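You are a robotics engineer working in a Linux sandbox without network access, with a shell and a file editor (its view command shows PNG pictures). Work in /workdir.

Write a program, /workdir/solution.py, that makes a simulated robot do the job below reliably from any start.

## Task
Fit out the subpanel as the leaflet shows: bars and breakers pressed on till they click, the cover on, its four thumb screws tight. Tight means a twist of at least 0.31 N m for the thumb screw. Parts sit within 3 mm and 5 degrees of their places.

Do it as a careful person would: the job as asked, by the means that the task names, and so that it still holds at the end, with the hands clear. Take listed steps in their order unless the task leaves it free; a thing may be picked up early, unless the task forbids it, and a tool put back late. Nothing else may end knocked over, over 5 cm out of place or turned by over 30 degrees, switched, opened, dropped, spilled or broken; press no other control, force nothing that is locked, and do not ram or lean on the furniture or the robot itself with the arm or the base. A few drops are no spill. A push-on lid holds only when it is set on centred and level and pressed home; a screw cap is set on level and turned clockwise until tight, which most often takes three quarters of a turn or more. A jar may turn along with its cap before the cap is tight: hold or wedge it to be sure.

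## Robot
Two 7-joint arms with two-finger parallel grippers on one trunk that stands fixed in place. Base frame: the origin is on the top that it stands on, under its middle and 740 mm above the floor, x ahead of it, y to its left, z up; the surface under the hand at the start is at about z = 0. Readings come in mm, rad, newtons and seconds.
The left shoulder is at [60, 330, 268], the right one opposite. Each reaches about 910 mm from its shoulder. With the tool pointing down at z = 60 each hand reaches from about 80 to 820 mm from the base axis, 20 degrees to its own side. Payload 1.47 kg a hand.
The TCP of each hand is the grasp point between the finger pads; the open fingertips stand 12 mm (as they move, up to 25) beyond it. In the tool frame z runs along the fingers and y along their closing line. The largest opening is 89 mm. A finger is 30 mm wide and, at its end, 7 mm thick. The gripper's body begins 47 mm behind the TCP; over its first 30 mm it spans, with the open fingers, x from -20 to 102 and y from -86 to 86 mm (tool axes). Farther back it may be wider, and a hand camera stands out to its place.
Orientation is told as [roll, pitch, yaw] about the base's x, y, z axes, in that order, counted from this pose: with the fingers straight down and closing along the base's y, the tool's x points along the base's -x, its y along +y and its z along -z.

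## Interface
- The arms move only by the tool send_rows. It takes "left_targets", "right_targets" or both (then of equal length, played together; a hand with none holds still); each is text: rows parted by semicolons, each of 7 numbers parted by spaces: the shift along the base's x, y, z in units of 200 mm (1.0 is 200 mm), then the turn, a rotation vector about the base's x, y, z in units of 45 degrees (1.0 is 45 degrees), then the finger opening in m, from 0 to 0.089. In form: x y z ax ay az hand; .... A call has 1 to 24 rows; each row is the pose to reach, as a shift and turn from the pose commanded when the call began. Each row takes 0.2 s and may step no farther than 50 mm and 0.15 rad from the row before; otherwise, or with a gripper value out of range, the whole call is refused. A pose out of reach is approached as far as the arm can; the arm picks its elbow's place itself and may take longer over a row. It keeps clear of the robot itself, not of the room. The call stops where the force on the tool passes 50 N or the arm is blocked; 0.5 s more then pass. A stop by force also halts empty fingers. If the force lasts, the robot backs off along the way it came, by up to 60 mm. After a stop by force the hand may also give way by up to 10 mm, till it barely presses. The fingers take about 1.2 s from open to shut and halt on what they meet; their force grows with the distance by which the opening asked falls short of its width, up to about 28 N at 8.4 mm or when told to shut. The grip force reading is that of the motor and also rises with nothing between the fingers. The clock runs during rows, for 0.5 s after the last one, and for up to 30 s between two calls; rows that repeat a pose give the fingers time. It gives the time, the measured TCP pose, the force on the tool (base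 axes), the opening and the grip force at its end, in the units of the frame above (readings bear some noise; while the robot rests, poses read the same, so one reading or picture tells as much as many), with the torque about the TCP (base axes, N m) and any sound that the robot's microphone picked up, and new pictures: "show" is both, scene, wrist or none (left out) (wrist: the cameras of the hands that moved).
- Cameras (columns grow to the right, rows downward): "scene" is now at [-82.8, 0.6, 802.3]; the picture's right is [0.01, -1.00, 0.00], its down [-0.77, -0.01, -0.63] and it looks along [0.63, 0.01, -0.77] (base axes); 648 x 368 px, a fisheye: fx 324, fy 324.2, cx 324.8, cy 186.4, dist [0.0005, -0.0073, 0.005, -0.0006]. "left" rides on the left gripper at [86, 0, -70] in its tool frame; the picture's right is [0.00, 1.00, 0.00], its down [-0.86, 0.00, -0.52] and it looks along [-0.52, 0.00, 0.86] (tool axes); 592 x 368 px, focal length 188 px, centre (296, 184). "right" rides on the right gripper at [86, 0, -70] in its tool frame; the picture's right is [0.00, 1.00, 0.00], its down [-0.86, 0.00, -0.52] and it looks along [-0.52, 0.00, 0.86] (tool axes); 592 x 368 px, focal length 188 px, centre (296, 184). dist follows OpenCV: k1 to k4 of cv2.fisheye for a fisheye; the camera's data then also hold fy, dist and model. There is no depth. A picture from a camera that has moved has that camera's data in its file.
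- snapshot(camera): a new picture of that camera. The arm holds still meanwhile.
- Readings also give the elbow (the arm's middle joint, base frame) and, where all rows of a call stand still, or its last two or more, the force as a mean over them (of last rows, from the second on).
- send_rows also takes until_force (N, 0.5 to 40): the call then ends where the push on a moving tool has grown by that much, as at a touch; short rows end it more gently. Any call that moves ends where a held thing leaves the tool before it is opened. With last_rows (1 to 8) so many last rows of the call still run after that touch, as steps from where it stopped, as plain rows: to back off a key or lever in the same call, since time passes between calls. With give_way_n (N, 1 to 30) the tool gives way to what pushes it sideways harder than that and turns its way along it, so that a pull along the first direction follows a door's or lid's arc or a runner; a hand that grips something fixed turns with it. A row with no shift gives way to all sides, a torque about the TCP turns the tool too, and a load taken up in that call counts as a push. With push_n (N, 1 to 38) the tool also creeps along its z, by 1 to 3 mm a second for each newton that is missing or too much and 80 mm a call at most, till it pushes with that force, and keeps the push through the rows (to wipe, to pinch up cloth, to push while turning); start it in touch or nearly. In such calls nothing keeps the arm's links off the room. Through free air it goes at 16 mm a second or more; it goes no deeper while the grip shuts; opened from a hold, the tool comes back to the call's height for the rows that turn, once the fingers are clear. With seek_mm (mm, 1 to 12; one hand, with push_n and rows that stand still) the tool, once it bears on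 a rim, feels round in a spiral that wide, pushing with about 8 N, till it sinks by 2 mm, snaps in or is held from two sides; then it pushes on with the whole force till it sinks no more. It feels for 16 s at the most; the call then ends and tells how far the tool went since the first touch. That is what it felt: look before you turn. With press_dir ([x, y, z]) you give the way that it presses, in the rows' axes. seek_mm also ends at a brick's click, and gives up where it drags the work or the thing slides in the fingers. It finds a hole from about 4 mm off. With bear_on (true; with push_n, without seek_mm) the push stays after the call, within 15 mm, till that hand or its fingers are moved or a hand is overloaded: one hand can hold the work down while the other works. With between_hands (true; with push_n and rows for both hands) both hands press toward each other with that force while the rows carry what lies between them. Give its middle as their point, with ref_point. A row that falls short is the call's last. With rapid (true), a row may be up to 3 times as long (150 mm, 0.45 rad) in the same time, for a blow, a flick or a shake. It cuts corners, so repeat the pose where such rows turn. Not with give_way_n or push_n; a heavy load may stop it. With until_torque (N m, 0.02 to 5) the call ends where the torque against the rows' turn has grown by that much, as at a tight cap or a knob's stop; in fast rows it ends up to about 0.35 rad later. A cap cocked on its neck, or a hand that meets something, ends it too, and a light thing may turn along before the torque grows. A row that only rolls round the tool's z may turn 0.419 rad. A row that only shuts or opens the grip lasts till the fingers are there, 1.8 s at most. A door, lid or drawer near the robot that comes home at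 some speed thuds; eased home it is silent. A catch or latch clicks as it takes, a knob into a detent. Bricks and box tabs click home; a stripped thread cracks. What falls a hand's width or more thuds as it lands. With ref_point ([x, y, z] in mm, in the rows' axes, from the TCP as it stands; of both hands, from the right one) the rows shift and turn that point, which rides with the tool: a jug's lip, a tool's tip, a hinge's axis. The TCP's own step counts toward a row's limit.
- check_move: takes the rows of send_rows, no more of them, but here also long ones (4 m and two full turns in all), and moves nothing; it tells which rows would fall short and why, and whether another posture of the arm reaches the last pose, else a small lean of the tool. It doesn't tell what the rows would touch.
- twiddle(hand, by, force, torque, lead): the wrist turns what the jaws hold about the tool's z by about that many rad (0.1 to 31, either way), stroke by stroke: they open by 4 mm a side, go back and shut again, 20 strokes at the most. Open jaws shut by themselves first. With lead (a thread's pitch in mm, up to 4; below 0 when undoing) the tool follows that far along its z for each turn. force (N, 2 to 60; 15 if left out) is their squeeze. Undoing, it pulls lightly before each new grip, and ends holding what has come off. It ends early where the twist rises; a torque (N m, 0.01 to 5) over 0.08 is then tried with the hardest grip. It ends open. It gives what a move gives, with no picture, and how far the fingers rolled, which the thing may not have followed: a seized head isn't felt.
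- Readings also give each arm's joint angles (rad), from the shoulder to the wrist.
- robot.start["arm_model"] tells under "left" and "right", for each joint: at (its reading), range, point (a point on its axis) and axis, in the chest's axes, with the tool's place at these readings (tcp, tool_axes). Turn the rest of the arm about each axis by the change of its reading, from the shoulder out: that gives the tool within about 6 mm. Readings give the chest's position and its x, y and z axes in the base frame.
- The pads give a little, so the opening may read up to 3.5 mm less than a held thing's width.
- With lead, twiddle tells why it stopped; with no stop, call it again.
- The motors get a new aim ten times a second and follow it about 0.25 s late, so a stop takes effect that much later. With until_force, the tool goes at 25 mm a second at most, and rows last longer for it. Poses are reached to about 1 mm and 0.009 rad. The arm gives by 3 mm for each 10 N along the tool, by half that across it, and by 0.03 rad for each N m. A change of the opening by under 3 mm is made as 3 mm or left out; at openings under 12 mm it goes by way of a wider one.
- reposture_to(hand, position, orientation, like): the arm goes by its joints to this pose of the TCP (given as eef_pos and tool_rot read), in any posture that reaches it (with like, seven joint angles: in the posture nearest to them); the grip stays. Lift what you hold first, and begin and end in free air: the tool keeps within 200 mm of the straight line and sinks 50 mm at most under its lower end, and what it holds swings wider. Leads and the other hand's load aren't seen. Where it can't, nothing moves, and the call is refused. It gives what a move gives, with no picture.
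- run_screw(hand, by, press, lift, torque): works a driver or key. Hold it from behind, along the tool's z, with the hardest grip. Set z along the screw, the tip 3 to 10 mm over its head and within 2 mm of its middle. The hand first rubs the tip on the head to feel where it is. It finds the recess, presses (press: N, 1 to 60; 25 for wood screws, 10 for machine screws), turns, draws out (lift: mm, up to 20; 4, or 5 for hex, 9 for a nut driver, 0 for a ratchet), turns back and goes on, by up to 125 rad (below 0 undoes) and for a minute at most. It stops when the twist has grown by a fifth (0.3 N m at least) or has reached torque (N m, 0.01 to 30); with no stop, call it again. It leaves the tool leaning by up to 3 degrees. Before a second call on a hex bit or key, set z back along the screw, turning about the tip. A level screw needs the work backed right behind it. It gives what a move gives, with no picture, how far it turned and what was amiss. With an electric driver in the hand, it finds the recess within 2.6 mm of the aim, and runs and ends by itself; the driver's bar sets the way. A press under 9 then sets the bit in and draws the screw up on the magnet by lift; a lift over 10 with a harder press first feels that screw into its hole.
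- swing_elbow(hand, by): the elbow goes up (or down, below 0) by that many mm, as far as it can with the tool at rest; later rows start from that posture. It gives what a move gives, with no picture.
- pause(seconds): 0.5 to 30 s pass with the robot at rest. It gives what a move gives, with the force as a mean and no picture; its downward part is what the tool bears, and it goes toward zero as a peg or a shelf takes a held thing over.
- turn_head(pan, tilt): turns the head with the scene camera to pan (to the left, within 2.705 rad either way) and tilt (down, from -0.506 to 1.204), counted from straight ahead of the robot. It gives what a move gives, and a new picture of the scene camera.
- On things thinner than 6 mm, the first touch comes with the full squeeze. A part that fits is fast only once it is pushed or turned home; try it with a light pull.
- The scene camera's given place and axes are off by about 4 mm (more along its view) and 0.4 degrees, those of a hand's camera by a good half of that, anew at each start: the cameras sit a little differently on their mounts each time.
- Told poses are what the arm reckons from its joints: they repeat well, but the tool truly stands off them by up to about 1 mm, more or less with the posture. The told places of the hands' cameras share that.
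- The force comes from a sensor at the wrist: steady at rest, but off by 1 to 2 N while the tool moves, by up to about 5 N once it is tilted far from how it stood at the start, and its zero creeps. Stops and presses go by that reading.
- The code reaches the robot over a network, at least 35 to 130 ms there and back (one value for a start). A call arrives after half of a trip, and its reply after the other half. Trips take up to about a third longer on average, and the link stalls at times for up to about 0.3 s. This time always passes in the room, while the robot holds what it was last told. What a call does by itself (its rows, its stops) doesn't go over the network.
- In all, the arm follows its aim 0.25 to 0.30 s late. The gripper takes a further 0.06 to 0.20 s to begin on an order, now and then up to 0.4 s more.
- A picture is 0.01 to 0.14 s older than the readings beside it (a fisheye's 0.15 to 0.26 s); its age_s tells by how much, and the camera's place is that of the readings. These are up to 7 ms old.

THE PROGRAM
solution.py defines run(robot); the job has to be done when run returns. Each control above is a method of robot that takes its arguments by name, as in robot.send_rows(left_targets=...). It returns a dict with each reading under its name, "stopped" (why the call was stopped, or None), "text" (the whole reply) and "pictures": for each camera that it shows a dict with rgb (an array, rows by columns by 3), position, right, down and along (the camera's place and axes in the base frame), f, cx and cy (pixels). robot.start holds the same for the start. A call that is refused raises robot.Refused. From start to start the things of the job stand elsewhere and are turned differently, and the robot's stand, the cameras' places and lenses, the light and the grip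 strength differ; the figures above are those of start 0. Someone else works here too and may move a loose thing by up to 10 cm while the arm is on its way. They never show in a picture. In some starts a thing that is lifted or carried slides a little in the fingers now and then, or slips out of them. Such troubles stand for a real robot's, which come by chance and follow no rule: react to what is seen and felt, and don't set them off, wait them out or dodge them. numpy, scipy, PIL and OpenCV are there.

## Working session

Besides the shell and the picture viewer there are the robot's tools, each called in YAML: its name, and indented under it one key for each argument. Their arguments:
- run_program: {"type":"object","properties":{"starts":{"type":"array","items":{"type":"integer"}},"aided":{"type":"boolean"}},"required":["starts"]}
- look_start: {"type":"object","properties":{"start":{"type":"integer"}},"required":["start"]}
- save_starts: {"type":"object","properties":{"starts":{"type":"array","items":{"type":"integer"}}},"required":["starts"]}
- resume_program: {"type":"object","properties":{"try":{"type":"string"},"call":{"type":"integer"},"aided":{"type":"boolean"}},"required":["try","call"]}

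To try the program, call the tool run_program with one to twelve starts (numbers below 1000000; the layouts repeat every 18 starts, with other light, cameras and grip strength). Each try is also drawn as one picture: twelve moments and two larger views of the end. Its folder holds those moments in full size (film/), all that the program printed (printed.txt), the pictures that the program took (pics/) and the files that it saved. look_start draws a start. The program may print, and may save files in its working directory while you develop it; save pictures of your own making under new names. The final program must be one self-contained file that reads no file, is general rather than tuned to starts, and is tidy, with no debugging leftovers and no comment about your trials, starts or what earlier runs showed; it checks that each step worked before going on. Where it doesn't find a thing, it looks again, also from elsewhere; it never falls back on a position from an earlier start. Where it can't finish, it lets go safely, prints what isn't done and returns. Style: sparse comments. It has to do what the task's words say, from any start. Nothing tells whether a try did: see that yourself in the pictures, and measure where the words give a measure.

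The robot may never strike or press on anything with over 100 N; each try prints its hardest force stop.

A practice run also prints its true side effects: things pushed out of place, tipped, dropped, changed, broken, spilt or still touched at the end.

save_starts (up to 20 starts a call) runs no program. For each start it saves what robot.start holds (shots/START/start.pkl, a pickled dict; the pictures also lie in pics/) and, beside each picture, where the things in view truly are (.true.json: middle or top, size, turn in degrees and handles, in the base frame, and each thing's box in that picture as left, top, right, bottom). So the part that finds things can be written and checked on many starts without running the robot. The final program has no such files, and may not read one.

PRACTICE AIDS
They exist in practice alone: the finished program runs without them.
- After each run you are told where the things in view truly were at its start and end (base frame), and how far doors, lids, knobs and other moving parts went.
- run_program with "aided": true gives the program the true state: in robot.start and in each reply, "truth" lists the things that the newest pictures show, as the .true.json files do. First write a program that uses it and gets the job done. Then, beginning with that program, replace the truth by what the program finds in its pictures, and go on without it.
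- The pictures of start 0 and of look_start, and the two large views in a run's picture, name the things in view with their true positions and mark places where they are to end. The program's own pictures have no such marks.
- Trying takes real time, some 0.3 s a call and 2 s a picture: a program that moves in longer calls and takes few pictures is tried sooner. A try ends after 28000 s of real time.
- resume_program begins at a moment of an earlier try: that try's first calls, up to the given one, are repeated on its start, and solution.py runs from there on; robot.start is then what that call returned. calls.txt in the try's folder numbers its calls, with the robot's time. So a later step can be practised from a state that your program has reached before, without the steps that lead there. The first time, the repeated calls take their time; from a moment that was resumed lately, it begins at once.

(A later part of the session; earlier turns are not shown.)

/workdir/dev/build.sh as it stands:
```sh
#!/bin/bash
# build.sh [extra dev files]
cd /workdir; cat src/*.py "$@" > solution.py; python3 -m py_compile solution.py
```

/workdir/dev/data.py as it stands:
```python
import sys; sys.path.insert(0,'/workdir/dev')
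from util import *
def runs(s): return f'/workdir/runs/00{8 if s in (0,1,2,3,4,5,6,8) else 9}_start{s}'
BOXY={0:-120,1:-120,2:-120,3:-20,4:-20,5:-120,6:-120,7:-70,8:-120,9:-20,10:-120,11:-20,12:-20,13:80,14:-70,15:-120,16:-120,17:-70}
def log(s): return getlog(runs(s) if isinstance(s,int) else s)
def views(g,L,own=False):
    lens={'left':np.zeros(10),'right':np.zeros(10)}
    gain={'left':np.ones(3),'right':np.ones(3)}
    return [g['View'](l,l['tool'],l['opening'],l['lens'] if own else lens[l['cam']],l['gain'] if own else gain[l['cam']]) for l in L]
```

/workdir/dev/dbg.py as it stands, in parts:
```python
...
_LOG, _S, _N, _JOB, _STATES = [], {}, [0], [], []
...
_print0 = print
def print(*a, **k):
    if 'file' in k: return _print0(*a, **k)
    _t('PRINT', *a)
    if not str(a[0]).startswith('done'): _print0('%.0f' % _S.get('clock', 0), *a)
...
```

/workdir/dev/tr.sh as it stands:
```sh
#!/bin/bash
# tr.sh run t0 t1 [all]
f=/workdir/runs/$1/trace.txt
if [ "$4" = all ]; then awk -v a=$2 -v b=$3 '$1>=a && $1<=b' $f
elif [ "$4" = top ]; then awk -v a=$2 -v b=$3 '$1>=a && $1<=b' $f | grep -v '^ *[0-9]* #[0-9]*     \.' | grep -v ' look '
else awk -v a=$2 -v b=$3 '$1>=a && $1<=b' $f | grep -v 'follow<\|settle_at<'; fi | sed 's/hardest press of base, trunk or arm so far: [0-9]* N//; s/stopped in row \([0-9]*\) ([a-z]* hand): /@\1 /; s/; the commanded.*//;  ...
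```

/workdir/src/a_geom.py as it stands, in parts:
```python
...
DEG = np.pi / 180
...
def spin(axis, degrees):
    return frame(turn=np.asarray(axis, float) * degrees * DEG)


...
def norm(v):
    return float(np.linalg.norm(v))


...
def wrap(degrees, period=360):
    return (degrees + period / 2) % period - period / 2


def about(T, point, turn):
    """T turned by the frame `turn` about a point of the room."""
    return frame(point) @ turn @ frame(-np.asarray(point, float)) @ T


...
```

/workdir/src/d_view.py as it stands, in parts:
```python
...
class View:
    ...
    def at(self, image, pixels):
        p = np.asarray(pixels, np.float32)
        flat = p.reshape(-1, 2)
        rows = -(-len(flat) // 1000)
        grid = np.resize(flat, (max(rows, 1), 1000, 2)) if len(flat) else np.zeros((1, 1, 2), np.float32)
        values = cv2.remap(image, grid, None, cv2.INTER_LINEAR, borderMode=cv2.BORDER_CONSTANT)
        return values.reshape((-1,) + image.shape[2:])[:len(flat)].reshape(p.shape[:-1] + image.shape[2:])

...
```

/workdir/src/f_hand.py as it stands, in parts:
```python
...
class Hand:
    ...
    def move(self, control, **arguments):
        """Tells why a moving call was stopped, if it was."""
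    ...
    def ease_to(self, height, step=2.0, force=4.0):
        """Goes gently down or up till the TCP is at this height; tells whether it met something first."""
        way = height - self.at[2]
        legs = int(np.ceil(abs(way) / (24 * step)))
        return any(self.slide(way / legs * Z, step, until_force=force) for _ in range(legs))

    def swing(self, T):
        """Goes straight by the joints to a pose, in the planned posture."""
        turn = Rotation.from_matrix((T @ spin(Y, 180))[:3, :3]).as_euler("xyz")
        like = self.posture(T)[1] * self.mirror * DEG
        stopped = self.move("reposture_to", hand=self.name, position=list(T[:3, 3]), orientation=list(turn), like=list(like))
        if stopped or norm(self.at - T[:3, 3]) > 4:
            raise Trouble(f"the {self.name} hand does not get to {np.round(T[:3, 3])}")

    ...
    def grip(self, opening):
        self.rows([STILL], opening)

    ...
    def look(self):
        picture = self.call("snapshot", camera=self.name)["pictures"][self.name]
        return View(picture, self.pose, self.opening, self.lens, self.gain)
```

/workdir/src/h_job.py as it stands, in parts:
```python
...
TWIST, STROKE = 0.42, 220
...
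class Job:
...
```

View /workdir/v/m.png

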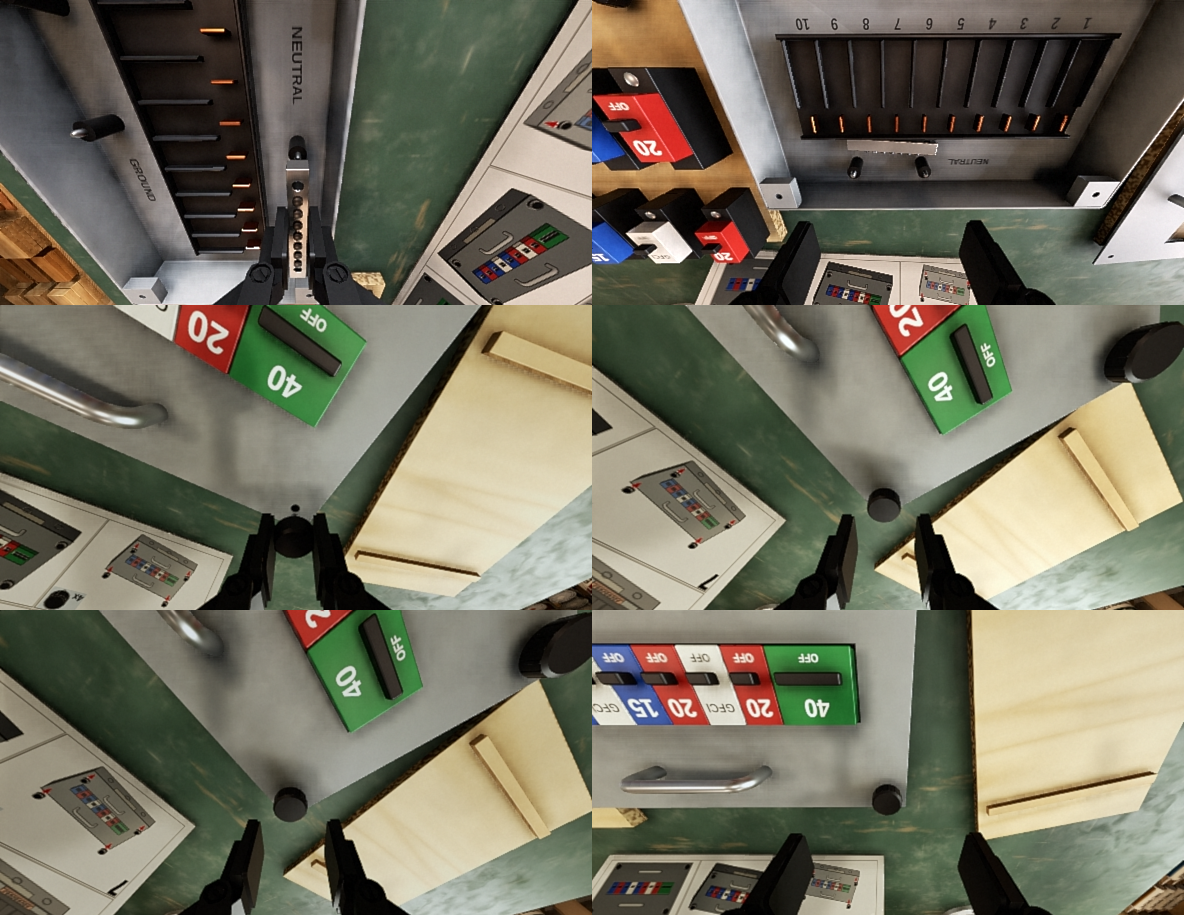

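```bash
cd /workdir && cat > dev/w1.py <<'E'
import sys; sys.path.insert(0,'/workdir/dev')
from data import *
L=pickle.load(open('runs/%s/log.pkl'%sys.argv[1],'rb'))
for i in range(int(sys.argv[3]),int(sys.argv[4])):
    l=L[i]
    print(i,l['clock'],l['tag'][:20],[(x['name'][:5],x['centre'],x['yaw'],x['tilt']) for x in l['truth'] if any(k in x['name'] for k in sys.argv[2].split(',')) and x['centre'][2]>50])
E
python3 dev/w1.py 022_start12 screw,cover 68 78; python3 dev/w1.py 022_start6 screw,cover 82 91; dev/tr.sh 022_start6 1165 1360 all | grep -v 'swing<tighten' | cut -c1-170 | grep 'tighten\|PRINT\|INSP\|track'
```

```text
68 925.2 view_from<close_view [('dead ', [499.0, -20.0, 74.0], -90.0, 0), ('thumb', [581.0, -168.0, 62.0], -85.0, 0)]
69 927.8 view_from<close_view [('dead ', [499.0, -20.0, 74.0], -90.0, 0), ('thumb', [581.0, -168.0, 62.0], -85.0, 0)]
70 938.0 pick<bring_nearer [('dead ', [499.0, -20.0, 74.0], -90.0, 0), ('thumb', [581.0, -168.0, 62.0], -85.0, 0)]
71 955.2 aim<put<bring_nearer [('dead ', [499.0, -20.0, 74.0], -90.0, 0), ('thumb', [581.0, -168.0, 62.0], -85.0, 0), ('thumb', [417.0, -167.0, 84.0], 17.0, 0)]
72 972.5 tighten [('dead ', [499.0, -20.0, 74.0], -90.0, 0), ('thumb', [581.0, -168.0, 62.0], -85.0, 0), ('thumb', [415.0, -168.0, 65.0], 17.0, 0)]
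73 1147.7 tighten [('dead ', [500.0, -14.0, 74.0], -90.0, 0), ('thumb', [582.0, -162.0, 62.0], -85.0, 0), ('thumb', [416.0, -162.0, 64.0], 71.0, 0)]
74 1152.3 view_from<refind_box [('dead ', [500.0, -14.0, 74.0], -90.0, 0), ('thumb', [582.0, -162.0, 62.0], -85.0, 0), ('thumb', [416.0, -162.0, 64.0], 71.0, 0)]
75 1155.1 view_from<close_view [('dead ', [500.0, -14.0, 74.0], -90.0, 0), ('thumb', [582.0, -162.0, 62.0], -85.0, 0), ('thumb', [416.0, -162.0, 64.0], 71.0, 0)]
76 1158.5 view_from<close_view [('dead ', [500.0, -14.0, 74.0], -90.0, 0), ('thumb', [582.0, -162.0, 62.0], -85.0, 0), ('thumb', [416.0, -162.0, 64.0], 71.0, 0)]
77 1167.8 pick<bring_nearer [('dead ', [500.0, -14.0, 74.0], -90.0, 0), ('thumb', [582.0, -162.0, 62.0], -85.0, 0), ('thumb', [416.0, -162.0, 64.0], 71.0, 0)]
82 1074.4 aim<put<bring_nearer [('dead ', [497.0, -118.0, 74.0], 90.0, 0), ('thumb', [580.0, -267.0, 62.0], -66.0, 0), ('thumb', [413.0, -266.0, 85.0], 25.0, 1)]
83 1087.7 tighten [('dead ', [496.0, -118.0, 74.0], 90.0, 0), ('thumb', [580.0, -267.0, 62.0], -66.0, 0), ('thumb', [414.0, -267.0, 65.0], 26.0, 0)]
84 1266.3 tighten [('dead ', [496.0, -118.0, 74.0], 90.0, 0), ('thumb', [580.0, -267.0, 62.0], -66.0, 0), ('thumb', [414.0, -267.0, 63.0], -103.0, 0)]
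85 1271.2 view_from<refind_box [('dead ', [496.0, -118.0, 74.0], 90.0, 0), ('thumb', [580.0, -267.0, 62.0], -66.0, 0), ('thumb', [414.0, -267.0, 63.0], -103.0, 0)]
86 1272.8 view_from<close_view [('dead ', [496.0, -118.0, 74.0], 90.0, 0), ('thumb', [580.0, -267.0, 62.0], -66.0, 0), ('thumb', [414.0, -267.0, 63.0], -103.0, 0)]
87 1275.6 view_from<close_view [('dead ', [496.0, -118.0, 74.0], 90.0, 0), ('thumb', [580.0, -267.0, 62.0], -66.0, 0), ('thumb', [414.0, -267.0, 63.0], -103.0, 0)]
88 1285.7 pick<bring_nearer [('dead ', [496.0, -118.0, 74.0], 90.0, 0), ('thumb', [580.0, -267.0, 62.0], -66.0, 0), ('thumb', [414.0, -267.0, 63.0], -103.0, 0)]
89 1312.2 view_from<refind_box [('dead ', [496.0, -118.0, 74.0], 90.0, 0), ('thumb', [579.0, -267.0, 62.0], -66.0, 0), ('thumb', [413.0, -266.0, 63.0], -102.0, 0)]
90 1314.0 view_from<close_view [('dead ', [496.0, -118.0, 74.0], 90.0, 0), ('thumb', [579.0, -267.0, 62.0], -66.0, 0), ('thumb', [413.0, -266.0, 63.0], -102.0, 0)]
1173 #559  l tighten [ 412.8 -266.5 90.2] ln [ 0 0] yaw 10 F [ 0 -0.2 0.2] op 37.6 fingers rolled: 3.84 strokes: 2 J [ 47 58 25 56 -22 70 -101]
1188 #561  l tighten [ 413.1 -266.5 89.8] ln [ 0 0] yaw 10 F [-0.1 -0.3 0 ] op 37.6 fingers rolled: 3.84 strokes: 2 J [ 47 57 23 56 -21 70 -101]
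1202 #563  l tighten [ 414 -266 89.8] ln [0 0] yaw 10 F [-0.3 -0.6 0.3] op 37.6 fingers rolled: 3.84 strokes: 2 J [ 47 58 24 56 -21 71 -101]
1216 #565  l tighten [ 413.4 -266.4 90 ] ln [0 0] yaw 11 F [ 0 -0.1 0.2] op 37.6 fingers rolled: 3.84 strokes: 2 J [ 47 57 24 57 -21 70 -101]
1230 #567  l tighten [ 413.5 -266.3 89.7] ln [0 0] yaw 11 F [ 0 -0.3 0.2] op 37.6 fingers rolled: 3.84 strokes: 2 J [ 47 58 24 56 -21 70 -101]
1244 #569  l tighten [ 413.6 -266.3 89.8] ln [0 0] yaw 10 F [ 0.2 -0.3 -0.1] op 37.6 fingers rolled: 3.84 strokes: 2 J [ 47 58 24 56 -22 70 -101]
1259 #571  l tighten [ 413.5 -267.5 89.2] ln [0 0] yaw 11 F [ 0.3 -0.4 0.2] op 37.6 fingers rolled: 3.84 strokes: 2 J [ 47 58 25 55 -22 70 -101]
1265 #573  l tighten [ 413.5 -266 120.5] ln [0 0] yaw -129 F [ 0.2 -0.3 0.4] op 40.4 J [ 70 56 -22 54 19 74 102]
1266 #575 look 84 l tighten
1266 #575 fit tighten d [ 0 0 -1.3] turn [ 0 0 0] m 0.60
1266 #575 PRINT screw: it does not turn down tight; trying again
1271 #579 fit track_box d [ 0.1 -0.1 0 ] turn [ 0 0 -0.1] m 0.83
1276 #583 INSPECT screw [ 412.9 -265.4 65.1] -> [ 400.9 -278.8 59 ] tilt 59 yaw 48.0 cpu 0
1303 #598 PRINT screw: it sticks where it is; trying again
1312 #604 fit track_box d [-0.4 0.5 0 ] turn [ 0 0 -0.2] m 0.78
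1317 #608 INSPECT screw [ 407 -269.6 66.2] -> [ 412.5 -265.2 48.2] tilt 1 yaw 0.1 cpu 0
1321 #609  l swing<travel<tighten [ 411.9 -264.9 128.4] ln [0 0] yaw -129 F [ 0.2 -0.5 0 ] op 88.8 J [ 71 55 -24 54 20 74 102]
1323 #610  l grip<travel<tighten [ 411.8 -264.8 128.2] ln [0 0] yaw -129 F [ 0.2 -0.6 0.1] op 36.8 J [ 71 55 -24 54 20 74 102]
1324 #611  l ease_to<travel<tighten [ 411.9 -265 123 ] ln [0 0] yaw -129 F [ 0.1 -0.4 0 ] op 36.8 J [ 71 55 -24 54 20 74 102]
1324 #612 look 92 l tighten
1324 #612 fit tighten d [1.5 0.3 0 ] turn [ 0 0 0] m 0.52
1328 #614  l ease_to<tighten [ 413.9 -264.2 93.7] ln [0 0] yaw -129 F [-0.1 -0.4 0.2] op 36.8 J [ 71 57 -23 57 21 70 101]
1337 #615  l tighten [ 410.4 -266.2 93 ] ln [0 0] yaw 11 F [ 0.4 -0.5 0.1] op 37.6 fingers rolled: 3.84 strokes: 2 J [ 47 57 23 57 -21 70 -101]
1359 #617  l tighten [ 412.5 -265.8 91.5] ln [0 0] yaw 129 F [ 0 -0.4 0 ] T [ 50 -10 0] op 36.8 fingers rolled: 2.635 strokes: 3 stopped: the twist at the wrist rose to t
1360 #618  l tighten [ 412.6 -265.6 122 ] ln [0 0] yaw 129 F [ 0 -0.5 0.3] op 39.6 J [60 54 -1 54 1 72 8]
```

```bash
cd /workdir && for s in 0 5 13 15; do echo "== $s"; grep -E "^ *[0-9]+ #[0-9]+     \. [lr] tighten " runs/022_start$s/trace.txt | grep rolled | sed -E 's/.*tighten (\[[^]]*\]).*yaw (-?[0-9]+).*op [0-9.]+ (.*) J.*/\1 \3/; s/hardest press.*: [0-9]+ N//; s/fingers rolled: //; s/strokes: /s/; s/  */ /g' | cut -c1-70 | awk '{printf "%s|", $0} /torque|twist/ {print ""}' | cut -c1-330; done; sed -n '506,509p' runs/022_start12/calls.txt
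```

```text
== 0
[ 580.9 -268.4 92.3] 3.84 s2|[ 580.8 -268.5 92. ] 3.84 s2|[ 580.9 -268.6 91.6] 3.84 s2|[ 580.2 -268.8 90.7] 3.84 s2|[ 580.9 -268.2 91.1] 3.84 s2|[ 580.8 -267.4 90.3] 3.84 s2|[ 581.2 -267.7 90.4] 2.234 s3 stopped: the twist at the wrist rose to |
[ 414.7 -267.9 92.3] 3.84 s2|[ 414.9 -267.4 92.4] 3.84 s2|[ 414.8 -267.4 91.5] 3.84 s2|[ 414.8 -267.4 90.9] 3.84 s2|[ 414.7 -267. 90.2] 3.84 s2|[ 415.1 -267. 90.1] 3.84 s2|[ 415.6 -266.6 89.9] 2.234 s3 stopped: the twist at the wrist rose to |
[580.1 27.6 93. ] 3.84 s2|[579.9 27.4 91.6] 3.84 s2|[580.1 27.8 91.7] 3.84 s2|[580.1 28. 91.2] 3.84 s2|[580.4 28. 90.1] 3.84 s2|[580.1 27.8 90.1] 3.84 s2|[580.4 28.1 89.8] 3.84 s2|[580.2 28. 90.1] 3.84 s2|[580. 27.7 89.4] 3.84 s2|[580.7 28.7 90. ] 3.037 s3 stopped: the twist at the wrist rose to the|
[413.9 28.5 92.4] 3.84 s2|[413.7 28.6 91.6] 3.84 s2|[414. 28.7 91.5] 3.84 s2|[413.9 28.5 90.7] 3.84 s2|[414. 28.5 90.6] 3.84 s2|[414.2 28.6 90.2] 3.84 s2|[414.5 28.9 89.8] 2.251 s3 stopped: the twist at the wrist rose to the|
== 5
[ 580.7 -268.1 91.8] 3.84 s2|[ 581. -267.7 92.9] 3.84 s2|[ 581.2 -268.5 91.8] 3.84 s2|[ 580.5 -268.5 91.4] 3.84 s2|[ 580.8 -268. 91.1] 3.84 s2|[ 581. -267.9 90.3] 3.84 s2|[ 581.2 -267.8 90. ] 2.251 s3 stopped: the twist at the wrist rose to |
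[ 414.5 -267.7 92.5] 3.84 s2|[ 414.5 -267.5 91.8] 3.84 s2|[ 414.5 -267.4 91.2] 3.84 s2|[ 414.3 -267.5 91. ] 3.84 s2|[ 414.7 -267.6 90.4] 3.84 s2|[ 414.7 -267. 90.2] 3.84 s2|[ 414.5 -267.8 89.4] 2.234 s3 stopped: the twist at the wrist rose to |
[583.7 29.6 93.4] 3.84 s2|[583.7 29.9 92.7] 3.84 s2|[584. 30.1 91.2] 3.84 s2|[583.7 30.1 91.7] 3.84 s2|[583.5 29.9 90.9] 3.84 s2|[584.7 30.2 90.2] 3.84 s2|[584.2 29.9 90.2] 3.84 s2|[583.6 29.8 90.2] 3.84 s2|[584.9 30.3 89.7] 3.84 s2|[580.8 25.7 89.7] 0.017 s2 stopped: the twist at the wrist rose to the|
[418.6 30.6 93.2] 3.84 s2|[418.9 30.6 92.4] 3.84 s2|[418.7 30.6 92.9] 3.84 s2|[419. 30.7 92.3] 3.84 s2|[418.9 30.5 91.9] 3.84 s2|[418.5 30.5 91.9] 3.84 s2|[415.9 29.2 90. ] 2.635 s3 stopped: the twist at the wrist rose to the|
== 13
[580.8 -67.9 92.8] 3.84 s2|[580.8 -67.7 91.9] 3.84 s2|[580.5 -67.9 91.6] 3.84 s2|[581.4 -67.8 91.1] 3.84 s2|[580.8 -67.7 90.9] 3.84 s2|[580.7 -68.1 90. ] 3.84 s2|[580.6 -68.6 90. ] 2.251 s3 stopped: the twist at the wrist rose to th|
[415.6 -67. 92.3] 3.84 s2|[414.9 -67.8 91.8] 3.84 s2|[415. -67.8 91.4] 3.84 s2|[414.7 -67.6 90.9] 3.84 s2|[414.6 -68. 90.2] 3.84 s2|[415.4 -67.6 90.8] 3.84 s2|[414.9 -67.7 89.6] 3.84 s2|[415.1 -67.8 89.7] 3.84 s2|[415.2 -67.6 89.5] 3.84 s2|[415.7 -67.9 89.8] 2.251 s3 stopped: the twist at the wrist rose to th|
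[580.9 228.3 92.5] 3.84 s2|[581. 228.7 91.7] 3.84 s2|[580.8 228.2 91.7] 3.84 s2|[580.9 228.7 90.7] 3.84 s2|[580.9 228.8 90.4] 3.84 s2|[580.9 227.8 90. ] 3.84 s2|[581.2 228.5 89.6] 2.356 s3 stopped: the twist at the wrist rose to th|
[414.5 228.3 92.8] 3.84 s2|[414.4 228. 91.8] 3.84 s2|[414.7 228.3 91.8] 3.84 s2|[414.6 228.3 91. ] 3.84 s2|[414.5 227.8 90.6] 3.84 s2|[414.5 228.1 90. ] 3.84 s2|[415.1 228.2 89.7] 2.251 s3 stopped: the twist at the wrist rose to th|
== 15
[ 580.1 -268.9 92.7] 3.84 s2|[ 579.9 -269. 92.4] 3.84 s2|[ 580.1 -268.5 91.7] 3.84 s2|[ 579.7 -269. 91.2] 3.84 s2|[ 579.8 -269. 90.9] 3.84 s2|[ 580. -269.1 90.5] 3.84 s2|[ 579.8 -268.3 90.2] 2.251 s3 stopped: the twist at the wrist rose to |
[ 414.5 -267.5 91.8] 3.84 s2|[ 414.3 -267.7 92. ] 3.84 s2|[ 414.1 -267.4 91.9] 3.84 s2|[ 414.4 -267.6 91.5] 3.84 s2|[ 413.7 -267.7 90.9] 3.84 s2|[ 414.7 -267.5 91. ] 3.84 s2|[ 414.8 -267.7 90.5] 3.84 s2|[ 414.3 -267.6 90. ] 3.84 s2|[ 413.9 -266.6 90.2] 3.84 s2|[ 414.2 -267.6 90.1] 3.84 s2|[ 415.3 -266.7 90.5] 3.84 s2|[ 413.9 -26
[580.3 28.3 92.3] 3.84 s2|[580.9 28.8 92. ] 3.84 s2|[580.5 28.7 91.3] 3.84 s2|[580.8 28.8 91.7] 3.84 s2|[581. 28.8 91.1] 3.84 s2|[580.5 28.4 90.7] 3.84 s2|[580.4 28.9 90.3] 3.84 s2|[580.9 28.8 90.4] 3.84 s2|[579.9 28. 90.7] 3.84 s2|[580.9 28.2 90.6] 2.356 s3 stopped: the twist at the wrist rose to the|
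[414.3 28.8 92.8] 3.84 s2|[414.3 28.9 91.6] 3.84 s2|[414. 28.3 91.7] 3.84 s2|[414.8 29.2 91.1] 3.84 s2|[414.6 28.9 90.5] 3.84 s2|[414.4 28.9 90.4] 3.84 s2|[413.9 28.6 89.8] 2.251 s3 stopped: the twist at the wrist rose to the|
506 1056.5 s twiddle
507 1061.2 s reposture_to
508 1070.4 s twiddle
509 1075.1 s reposture_to
```

```bash
cd /workdir && for r in runs/019_* runs/020_* runs/021_*; do echo -n "$r: "; grep rolled $r/trace.txt | sed -E 's/.*rolled: ([0-9.]+) strokes: ([0-9]+)(.*) J.*/\1 s\2 \3/; s/hardest press.*: [0-9]+ N//; s/stopped: the twist.*/T/; s/  */ /g' | cut -c1-26 | awk '{printf "%s|", $0}' | cut -c1-220; echo; done; cat dev/t9.py | head -40
```

```text
runs/019_start14: 
runs/019_start16: 
runs/019_start2: 
runs/019_start3: 
runs/019_start4: 19.024 s7 |6.336 s5 T|18.85 s7 |6.336 s5 T|18.5 s7 |6.859 s5 T|18.326 s7 |7.662 s5 T|

runs/019_start9: 
runs/020_start0: 
runs/020_start1: 19.024 s7 |6.318 s5 T|18.326 s7 |6.912 s5 T|18.85 s7 |6.318 s5 T|18.326 s7 |7.802 s5 T|

runs/020_start10: 
runs/020_start11: 19.024 s7 |6.318 s5 T|18.85 s7 |6.336 s5 T|18.5 s7 |7.261 s5 T|18.326 s7 |8.098 s5 T|

runs/020_start14: 19.024 s7 |6.318 s5 T|18.675 s7 |6.493 s5 T|19.024 s7 |6.318 s5 T|18.326 s7 |6.912 s5 T|

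runs/020_start16: 19.024 s7 |6.318 s6 T|18.326 s7 |6.912 s5 T|18.85 s7 |6.737 s5 T|18.326 s7 |8.255 s5 T|

runs/020_start17: 19.024 s7 |6.301 s5 T|18.675 s7 |6.493 s5 T|19.024 s7 |6.702 s5 T|19.024 s7 |6.318 s5 T|

runs/020_start2: 19.024 s7 |3.142 s3 |2.409 s3 T|18.5 s7 |6.999 s5 T|18.85 s7 |6.318 s5 T|18.326 s7 |8.238 s5 T|

runs/020_start3: 
runs/020_start5: 19.024 s7 |3.142 s3 |

runs/020_start7: 19.024 s7 |6.318 s5 T|18.675 s7 |6.493 s5 T|19.024 s7 |6.301 s5 T|18.326 s7 |6.894 s5 T|

runs/020_start9: 19.024 s7 |5.585 s4 T|18.85 s7 |6.72 s5 T|18.5 s7 |6.842 s5 T|18.326 s7 |7.173 s6 T|

runs/021_start5: 3.002 s2 |6.999 s3 |12.497 s5 |2.758 s3 T|


def run(robot):
    job = Job(robot); _S.update(job.shared)
    h = job.right; h.asked = 37
    T = h.pose
    yaw = lean_and_yaw(T)[1]
    for off, by in ((90, 3.0), (90, 7), (60, 12.5), (90, 12.5)):
        h.swing(pointing_down(T[:3, 3], yaw + off))
        h.move("twiddle", hand="right", by=by, force=15, torque=TWIST, lead=1.0)
```

```bash
cd /workdir && cat > dev/t10.py <<'E'


def run(robot):
    job = Job(robot); _S.update(job.shared)
    h = job.right; h.asked = 37
    T = h.pose
    def truth():
        h.look()
        return [(x['centre'], x['yaw'], x['tilt']) for x in job.shared['truth'] if 'screw' in x['name'] and norm(np.subtract(x['centre'], h.at)) < 60]
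    def engaged():
        h.grip(0)
        F, z = h.force, h.at[2]
        r = h.ease_to(z + 4, 1, 3)
        h.ease_to(z, 1, 3)
        h.grip(37)
        return r, F
    _print0(truth())
    for k, (off, by, lead, force) in enumerate(VARIANTS):
        h.swing(about(T, T[:3, 3], spin(Z, off)))
        a = h.at
        h.move("twiddle", hand="right", by=by, force=force, torque=TWIST, lead=lead)
        b = h.at - a
        h.swing(about(T, T[:3, 3], spin(Z, -100)))
        r, F = engaged()
        _print0(off, by, lead, force, b, r, F, truth())
        if r:
            h.swing(about(T, T[:3, 3], spin(Z, -200)))
            h.move("twiddle", hand="right", by=-3.0, force=15, lead=-0.5)
            h.grip(37)
            h.swing(about(T, T[:3, 3], spin(Z, -200)))
            h.move("twiddle", hand="right", by=-1.5, force=15, lead=-0.5)
            h.grip(37)
VARIANTS = [(0, 3.84, 1, 15)] * 3 + [(0, 3.84, 4, 15)] * 3 + [(-110, 3.0, 1, 15)] * 3 + [(0, 3.84, 1, 15)] * 2 + [(0, 3.84, 1, 5)] * 2
E
dev/build.sh dev/dbg.py dev/t10.py; sed -n '547,549p' runs/022_start6/calls.txt
```

```text
547 1089.0 s reposture_to
548 1091.8 s send_rows
549 1101.4 s twiddle
```

resume_program:
  try: "022_start6"
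  call: 548
  aided: true

```text
start 6: the program ran to its end; ended at 1265 s after 105 calls; force stops 0; side effects: none; picture: runs/023_start6/film.png
truly, at the start (base frame, mm): dead front cover middle [442.0, -540.0, 33.0], turned 93.0 degrees; double breaker middle [371.0, 288.0, 51.0], turned 99.0 degrees; plug-on breaker middle [517.0, 113.0, 51.0], turned 99.0 degrees; plug-on breaker middle [482.0, 326.0, 51.0], turned 99.0 degrees; plug-on breaker middle [404.0, 95.0, 51.0], turned 99.0 degrees; plug-on breaker middle [508.0, 167.0, 51.0], turned 99.0 degrees; plug-on breaker middle [393.0, 157.0, 51.0], turned 99.0 degrees; plug-on breaker middle [490.0, 273.0, 51.0], turned 99.0 degrees; plug-on breaker middle [499.0, 220.0, 51.0], turned 99.0 degrees; plug-on breaker middle [383.0, 219.0, 51.0], turned 99.0 degrees; neutral bar middle [624.0, 305.0, 24.0], turned 99.0 degrees; ground bar middle [645.0, 179.0, 24.0], turned 99.0 degrees; thumb screw middle [598.0, 145.0, 21.0], turned 99.0 degrees; thumb screw middle [588.0, 204.0, 21.0], turned 99.0 degrees; thumb screw middle [578.0, 263.0, 21.0], turned 99.0 degrees; thumb screw middle [568.0, 323.0, 21.0], turned 99.0 degrees
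truly, at the end (base frame, mm): dead front cover middle [496.0, -118.0, 74.0], turned 90.0 degrees; double breaker middle [497.0, -221.0, 47.0], turned 90.0 degrees; plug-on breaker middle [497.0, -132.0, 47.0], turned 90.0 degrees; plug-on breaker middle [497.0, -157.0, 47.0], turned 90.0 degrees; plug-on breaker middle [497.0, -182.0, 47.0], turned 90.0 degrees; plug-on breaker middle [497.0, -106.0, 47.0], turned 90.0 degrees; plug-on breaker middle [497.0, -81.0, 47.0], turned 90.0 degrees; plug-on breaker middle [497.0, -5.0, 47.0], turned 90.0 degrees; plug-on breaker middle [497.0, -30.0, 47.0], turned 90.0 degrees; plug-on breaker middle [497.0, -55.0, 47.0], turned 90.0 degrees; neutral bar middle [425.0, -74.0, 36.0], turned -90.0 degrees; ground bar middle [571.0, -164.0, 36.0], turned 90.0 degrees; thumb screw middle [580.0, -267.0, 62.0], turned -66.0 degrees; thumb screw middle [414.0, -267.0, 65.0], turned 26.0 degrees; thumb screw middle [578.0, 263.0, 21.0], turned 99.0 degrees; thumb screw middle [568.0, 323.0, 21.0], turned 99.0 degrees
[]
0 3.84 1 15 [0. 0. 0.] False [-0.5  0.2  0.1] []
0 3.84 1 15 [ 0.1 -0.1  0.1] False [-0.1  0.2  0.1] []
0 3.84 1 15 [0.2 0.2 0. ] False [-0.3  0.1  0.1] []
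0 3.84 4 15 [0.1 0.  0. ] False [ 0.  -0.1  0.2] []
0 3.84 4 15 [ 0.  -0.1  0.1] False [0.  0.2 0.2] []
0 3.84 4 15 [ 0.   0.1 -0.1] False [-0.2  0.   0.1] []
-110 3.0 1 15 [0.1 0.  0.1] False [-0.2  0.   0.3] []
-110 3.0 1 15 [ 0.  -0.4  0.9] False [-0.1  0.2  0.1] []
-110 3.0 1 15 [0. 0. 0.] False [-0.1  0.1  0.1] []
0 3.84 1 15 [0.  0.  0.1] False [-0.3  0.1  0. ] []
0 3.84 1 15 [ 0.   0.  -0.1] False [-0.3  0.2  0.2] []
0 3.84 1 5 [0. 0. 0.] False [-0.4  0.3  0.2] []
0 3.84 1 5 [0. 0. 0.] False [-0.3  0.3  0.4] []
```

```bash
cd /workdir && sed -i 's/job.right/job.left/; s/hand="right"/hand="left"/g' dev/t10.py && dev/build.sh dev/dbg.py dev/t10.py; for s in 0 5 6 12 13 15; do grep rolled runs/022_start$s/trace.txt | awk '{printf "%s", $4} /twist/ {printf " "}'; echo; done
```

```text
rrrrrrr rrrrrrr llllllllll lllllll 
rrrrrrr rrrrrrr llllllllll lllllll 
rrrrrrr llllllllllllll llllllllll lllllll 
rrrrrrr llllllllllll
rrrrrrr llllllllll lllllll lllllll 
rrrrrrr llllllllllll llllllllll lllllll 
```

resume_program:
  try: "022_start6"
  call: 548
  aided: true

```text
start 6: the program ran to its end; ended at 1770 s after 171 calls; force stops 0; side effects: none; picture: runs/024_start6/film.png
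truly, at the start (base frame, mm): dead front cover middle [442.0, -540.0, 33.0], turned 93.0 degrees; double breaker middle [371.0, 288.0, 51.0], turned 99.0 degrees; plug-on breaker middle [517.0, 113.0, 51.0], turned 99.0 degrees; plug-on breaker middle [482.0, 326.0, 51.0], turned 99.0 degrees; plug-on breaker middle [404.0, 95.0, 51.0], turned 99.0 degrees; plug-on breaker middle [508.0, 167.0, 51.0], turned 99.0 degrees; plug-on breaker middle [393.0, 157.0, 51.0], turned 99.0 degrees; plug-on breaker middle [490.0, 273.0, 51.0], turned 99.0 degrees; plug-on breaker middle [499.0, 220.0, 51.0], turned 99.0 degrees; plug-on breaker middle [383.0, 219.0, 51.0], turned 99.0 degrees; neutral bar middle [624.0, 305.0, 24.0], turned 99.0 degrees; ground bar middle [645.0, 179.0, 24.0], turned 99.0 degrees; thumb screw middle [598.0, 145.0, 21.0], turned 99.0 degrees; thumb screw middle [588.0, 204.0, 21.0], turned 99.0 degrees; thumb screw middle [578.0, 263.0, 21.0], turned 99.0 degrees; thumb screw middle [568.0, 323.0, 21.0], turned 99.0 degrees
truly, at the end (base frame, mm): dead front cover middle [496.0, -118.0, 74.0], turned 90.0 degrees; double breaker middle [497.0, -221.0, 47.0], turned 90.0 degrees; plug-on breaker middle [497.0, -132.0, 47.0], turned 90.0 degrees; plug-on breaker middle [497.0, -157.0, 47.0], turned 90.0 degrees; plug-on breaker middle [497.0, -182.0, 47.0], turned 90.0 degrees; plug-on breaker middle [497.0, -106.0, 47.0], turned 90.0 degrees; plug-on breaker middle [497.0, -81.0, 47.0], turned 90.0 degrees; plug-on breaker middle [497.0, -5.0, 47.0], turned 90.0 degrees; plug-on breaker middle [497.0, -30.0, 47.0], turned 90.0 degrees; plug-on breaker middle [497.0, -55.0, 47.0], turned 90.0 degrees; thumb screw middle [580.0, -267.0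, 62.0], turned -66.0 degrees; thumb screw middle [414.0, -267.0, 65.0], turned 125.0 degrees; thumb screw middle [578.0, 263.0, 21.0], turned 99.0 degrees; thumb screw middle [568.0, 323.0, 21.0], turned 99.0 degrees; subpanel box middle [497.0, -119.0, 28.0], turned 90.0 degrees; cover rest middle [445.0, -441.0, 10.0], turned 90.0 degrees
[([414.0, -267.0, 65.0], 26.0, 0)]
0 3.84 1 15 [ 0.1 -0.4 -0.6] True [ 0.1 -0.4 -0.4] [([414.0, -267.0, 65.0], -146.0, 0)]
0 3.84 1 15 [-0.3  1.4 -0.1] True [-0.5 -1.1  0. ] [([414.0, -267.0, 65.0], -59.0, 0)]
0 3.84 1 15 [ 1.2  0.2 -0.5] True [0.2 0.2 0.3] [([414.0, -267.0, 65.0], -71.0, 0)]
0 3.84 4 15 [ 0.3  0.1 -0.6] True [-0.3 -0.6  0.5] [([414.0, -267.0, 65.0], 15.0, 0)]
0 3.84 4 15 [ 0.6  0.7 -1.8] True [-0.3 -0.8  0.4] [([414.0, -267.0, 65.0], 7.0, 0)]
0 3.84 4 15 [ 1.4 -0.1 -0.6] True [0.6 0.  0.6] [([414.0, -267.0, 65.0], 91.0, 0)]
-110 3.0 1 15 [ 0.  -0.1 -0.1] True [0.6 0.  0.5] [([414.0, -267.0, 65.0], 175.0, 0)]
-110 3.0 1 15 [-0.4 -1.  -0.6] True [-0.1 -0.5  0.1] [([414.0, -267.0, 65.0], 177.0, 0)]
-110 3.0 1 15 [-0.5 -0.7 -0.1] True [ 0.6 -0.3  0.2] [([414.0, -267.0, 65.0], -97.0, 0)]
0 3.84 1 15 [ 0.1  0.4 -0.2] True [ 0.1 -0.8  0.2] [([414.0, -267.0, 65.0], -95.0, 0)]
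0 3.84 1 15 [-0.7  0.  -0.3] True [-0.1 -0.8  0.3] [([414.0, -267.0, 65.0], -90.0, 0)]
0 3.84 1 5 [0.  0.2 0.5] True [ 0.6 -0.6  0.7] [([414.0, -267.0, 65.0], -131.0, 0)]
0 3.84 1 5 [ 1.1  1.  -0.2] True [0.9 0.6 0.5] [([414.0, -267.0, 65.0], -47.0, 0)]
```

```bash
cd /workdir && cat > dev/t10.py <<'E'


def run(robot):
    job = Job(robot); _S.update(job.shared)
    h = job.left; h.asked = 37
    T = h.pose
    def truth():
        h.look()
        return [x['yaw'] for x in job.shared['truth'] if 'screw' in x['name'] and norm(np.subtract(x['centre'], h.at)) < 60][0]
    y0 = truth()
    for k, (off, by, lead, force) in enumerate(VARIANTS):
        S = about(T, T[:3, 3], spin(Z, off))
        h.swing(S)
        a, j, c = h.at, h.joints, job.shared['clock']
        if force:
            r = h.move("twiddle", hand="left", by=by, force=force, torque=TWIST, lead=lead)
        else:
            h.grip(0)
            r = h.swing(about(S, T[:3, 3], spin(Z, -by / DEG)))
            h.grip(37)
        y1 = truth()
        _print0(off, by, lead, force, h.at - a, 'slip %.0f' % wrap(y1 - y0 + by / DEG), (h.joints - j).round()[[0, 2, 6]], '%.0fs' % (job.shared['clock'] - c), r)
        y0 = y1
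        if k % 5 == 4:
            h.swing(about(T, T[:3, 3], spin(Z, -200)))
            h.grip(0); h.swing(T); h.grip(37)
            h.swing(about(T, T[:3, 3], spin(Z, -200)))
            h.grip(0); h.swing(T); h.grip(37)
            h.swing(about(T, T[:3, 3], spin(Z, -200)))
            h.grip(0); h.swing(T); h.grip(37)
            y0 = truth()
VARIANTS = [(0, 3.84, 1, 15)] * 3 + [(0, 3.84, 1, 0)] * 2 + [(0, 3.84, 1, 30)] * 2 + [(-20, 3.0, 1, 15)] * 2 + [(-60, 1.5, 1, 15)] * 2 + [(0, 3.84, 0.5, 15), (0, 3.84, 4, 15), (-110, 3.0, 1, 15), (0, 3.84, 1, 8)]
E
dev/build.sh dev/dbg.py dev/t10.py
```

```text
(no output)
```

resume_program:
  try: "022_start6"
  call: 548
  aided: true

```text
start 6: the program ran to its end; ended at 1394 s after 89 calls; force stops 0; side effects: none; picture: runs/025_start6/film.png
truly, at the start (base frame, mm): dead front cover middle [442.0, -540.0, 33.0], turned 93.0 degrees; double breaker middle [371.0, 288.0, 51.0], turned 99.0 degrees; plug-on breaker middle [517.0, 113.0, 51.0], turned 99.0 degrees; plug-on breaker middle [482.0, 326.0, 51.0], turned 99.0 degrees; plug-on breaker middle [404.0, 95.0, 51.0], turned 99.0 degrees; plug-on breaker middle [508.0, 167.0, 51.0], turned 99.0 degrees; plug-on breaker middle [393.0, 157.0, 51.0], turned 99.0 degrees; plug-on breaker middle [490.0, 273.0, 51.0], turned 99.0 degrees; plug-on breaker middle [499.0, 220.0, 51.0], turned 99.0 degrees; plug-on breaker middle [383.0, 219.0, 51.0], turned 99.0 degrees; neutral bar middle [624.0, 305.0, 24.0], turned 99.0 degrees; ground bar middle [645.0, 179.0, 24.0], turned 99.0 degrees; thumb screw middle [598.0, 145.0, 21.0], turned 99.0 degrees; thumb screw middle [588.0, 204.0, 21.0], turned 99.0 degrees; thumb screw middle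 [578.0, 263.0, 21.0], turned 99.0 degrees; thumb screw middle [568.0, 323.0, 21.0], turned 99.0 degrees
truly, at the end (base frame, mm): dead front cover middle [496.0, -118.0, 74.0], turned 90.0 degrees; double breaker middle [497.0, -220.0, 47.0], turned 90.0 degrees; plug-on breaker middle [497.0, -182.0, 47.0], turned 90.0 degrees; thumb screw middle [580.0, -267.0, 62.0], turned -66.0 degrees; thumb screw middle [414.0, -267.0, 64.0], turned -77.0 degrees; subpanel box middle [497.0, -119.0, 28.0], turned 90.0 degrees; cover rest middle [445.0, -441.0, 10.0], turned 90.0 degrees; subpanel leaflet middle [175.0, -26.0, 133.0], turned 93.0 degrees
0 3.84 1 15 [ 0.1 -0.4 -0.6] slip -1 [ 23. -45. 203.] 10s None
0 3.84 1 15 [ 0.2 -0.1 -0.5] slip 104 [ 23. -45. 204.] 10s None
0 3.84 1 15 [ 0.9 -0.6 -0.7] slip 105 [ 23. -45. 204.] 9s None
0 3.84 1 0 [-0.3 -0.1  0.5] slip 96 [ -0.   1. 220.] 8s None
0 3.84 1 0 [ 0.3 -0.7  0.6] slip -1 [  2.  -4. 218.] 8s None
0 3.84 1 30 [ 0.5  0.  -0.1] slip 1 [ 23. -46. 203.] 10s None
0 3.84 1 30 [-0.1  0.5  0.1] slip 70 [ 22. -44. 204.] 9s None
-20 3.0 1 15 [ 0.5 -0.5 -0.5] slip 110 [ 20. -39. 158.] 9s None
-20 3.0 1 15 [ 0.   0.7 -0.3] slip -0 [ 20. -39. 158.] 9s None
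-60 1.5 1 15 [ 0.1  0.6 -1.2] slip 5 [ 12. -25.  77.] 8s None
-60 1.5 1 15 [ 0.1  0.3 -0.2] slip 1 [ 12. -25.  77.] 8s None
0 3.84 0.5 15 [ 0.2  0.3 -0.2] slip 0 [ 23. -45. 204.] 9s None
0 3.84 4 15 [ 1.2 -1.3  0.5] slip 89 [ 23. -44. 204.] 10s None
-110 3.0 1 15 [ 0.3 -0.9 -0.9] slip 46 [  8. -16.  46.] 18s None
0 3.84 1 8 [ 0.2  0.5 -0.2] slip 0 [ 24. -46. 203.] 9s None
```

```bash
cd /workdir && dev/tr.sh 021_start5 0 9999 all | cut -c1-200; grep -h "rolled" runs/020_start1/trace.txt runs/020_start7/trace.txt -B1 | sed 's/hardest press[^N]*N//; s/  */ /g' | sed -E 's/ln \[[^]]*\]//; s/ F \[[^]]*\]//; s/stopped: the twist.* J/T J/' | cut -c1-150 | head -36; grep -c leant runs/022_*/trace.txt
```

```text
 796 #1  r swing [ 579.8 -267.4 91.8] ln [ 0 0] yaw -83 F [ 0.3 0.3 -0.2] op 37.5 J [ 25 21 -20 115 10 46 -97]
 805 #2  r [ 580.8 -267.5 91.9] ln [0 0] yaw 105 F [ 0.3 0.2 -0.1] op 37.5 fingers rolled: 3.002 strokes: 2 J [ 35 23 -30 114 16 47 71]
 809 #3  r swing [ 580.3 -267.4 92.2] ln [0 0] yaw -83 F [ 0.3 0.2 -0.1] op 37.5 J [ 25 21 -20 114 10 46 -97]
 830 #4  r [ 580.4 -266.6 91.1] ln [0 0] yaw 56 F [0.3 0.3 0 ] op 37.5 fingers rolled: 6.999 strokes: 3 J [ 45 27 -41 113 23 49 115]
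 834 #5  r swing [ 580.1 -267.6 91.8] ln [0 0] yaw -113 F [ 0.3 0.2 -0.1] op 37.5 J [ 25 21 -19 114 9 46 -67]
 877 #6  r [ 580.5 -267.4 90.7] ln [0 0] yaw 70 F [ 0.3 0.2 -0.1] op 37.5 fingers rolled: 12.497 strokes: 5 J [ 33 23 -28 114 14 47 107]
 882 #7  r swing [ 579.7 -267.4 91.9] ln [0 0] yaw -83 F [0.3 0.3 0.1] op 37.5 J [ 24 21 -18 115 9 46 -96]
 898 #8  r [ 580.2 -267.3 91.3] ln [0 0] yaw 167 F [0.2 0.3 0 ] T [-40 20 10] op 37.5 fingers rolled: 2.758 strokes: 3 stopped: the twist at the wrist rose to the torque asked for J [ 35 23 
 754 #417 . r ease_to<tighten [ 580.8 -268.5 92.7]  yaw -173 op 37.6 J [ 24 21 -19 114 9 46 -7]
 820 #418 . r tighten [ 581.2 -268.4 90.9]  yaw -3 op 37.6 fingers rolled: 19.024 strokes: 7 J [ 42 25 -38 114 21 48 175]
 866 #419 . r tighten [ 581.3 -268.1 90. ]  yaw 149 T [-100. 130. 0.] op 37.6 fingers rolled: 6.318 strokes: 5 T J [ 16 21 -9 114 4 45 35]
--
 972 #473 . r ease_to<tighten [ 414.4 -269.3 92.8]  yaw -170 op 36.4 J [ 32 -8 -22 150 -5 37 3]
1036 #474 . r tighten [ 415.3 -268.4 92. ]  yaw 39 op 37.6 fingers rolled: 18.326 strokes: 7 J [ 0 -7 10 150 3 37 149]
1083 #475 . r tighten [ 415.3 -268.5 90.3]  yaw -141 T [-40. 140. 0.] op 37.2 fingers rolled: 6.912 strokes: 5 T J [ 9 -7 0 150 1 37 -29]
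--
1137 #508 . l ease_to<tighten [580.1 27.8 92.7]  yaw 150 op 37.6 J [ 47 35 -21 93 15 54 -9]
1202 #509 . l tighten [580.2 27.2 90.8]  yaw -31 op 37.6 fingers rolled: 18.85 strokes: 7 J [ 2 39 36 93 -28 57 -164]
1248 #510 . l tighten [579.8 27.6 90.5]  yaw 126 T [ -40. -100. -20.] op 37.6 fingers rolled: 6.318 strokes: 5 T J [ 22 34 10 94 -8 53 -19]
--
1366 #570 . l ease_to<tighten [414.2 27.3 92.9]  yaw 139 op 37.6 J [ 59 11 -19 128 6 41 -4]
1430 #571 . l tighten [413.7 27.3 92.9]  yaw -11 op 37.6 fingers rolled: 18.326 strokes: 7 J [ 14 12 27 128 -9 42 -144]
1478 #572 . l tighten [413.6 27.5 91.9]  yaw 121 T [-30. -90. -20.] op 37.6 fingers rolled: 7.802 strokes: 5 T J [ 24 11 17 128 -6 41 -14]
--
 779 #423 . r ease_to<tighten [ 582.4 -217.4 92.5]  yaw -168 op 37.6 J [ 32 23 -22 112 12 47 -8]
 844 #424 . r tighten [ 580.4 -217.8 89.5]  yaw 2 op 37.6 fingers rolled: 19.024 strokes: 7 J [ 45 26 -36 112 21 48 175]
 889 #425 . r tighten [ 580.1 -217.9 88.5]  yaw 172 T [-40. -50. 20.] op 37.6 fingers rolled: 6.318 strokes: 5 T J [ 16 22 -5 113 4 45 17]
--
 938 #458 . l ease_to<tighten [ 414.8 -217.7 92.2]  yaw 123 op 37.6 J [ 69 45 -18 76 15 61 -8]
1005 #459 . l tighten [ 414.9 -218. 91.7]  yaw -47 op 37.6 fingers rolled: 18.675 strokes: 7 J [ 33 50 38 75 -31 65 -154]
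1050 #460 . l tighten [ 415.1 -218.1 89.8]  yaw 94 T [160. -60. -10.] op 37.6 the left upper arm leant on something, up to 7 N fingers rolled: 6.493 s
--
1099 #492 . l ease_to<tighten [580.9 77.9 92.3]  yaw 154 op 37.6 J [ 43 31 -20 100 13 51 -8]
1164 #493 . l tighten [581.1 77.8 89.5]  yaw -36 op 37.6 the left upper arm leant on something, up to 9 N fingers rolled: 19.024 strokes: 7 J [ -8 37 
1210 #494 . l tighten [580.8 78.2 89.2]  yaw 132 T [160. -80. 0.] op 37.6 the left upper arm leant on something, up to 6 N fingers rolled: 6.301 strok
--
1259 #526 . l ease_to<tighten [415.1 78.5 93.7]  yaw 145 op 37.6 J [ 49 6 -14 135 2 40 -2]
1324 #527 . l tighten [414. 77.9 91.2]  yaw -5 op 37.6 fingers rolled: 18.326 strokes: 7 J [ 15 6 20 135 -5 40 -146]
1370 #528 . l tighten [414.1 77.9 90.2]  yaw 170 T [ 210. -100. 0.] op 36.7 fingers rolled: 6.894 strokes: 5 T J [ 23 6 13 134 -4 40 29]
runs/022_start0/trace.txt:0
runs/022_start10/trace.txt:0
runs/022_start12/trace.txt:0
runs/022_start13/trace.txt:0
runs/022_start15/trace.txt:0
runs/022_start5/trace.txt:0
runs/022_start6/trace.txt:0
runs/022_start8/trace.txt:0
```

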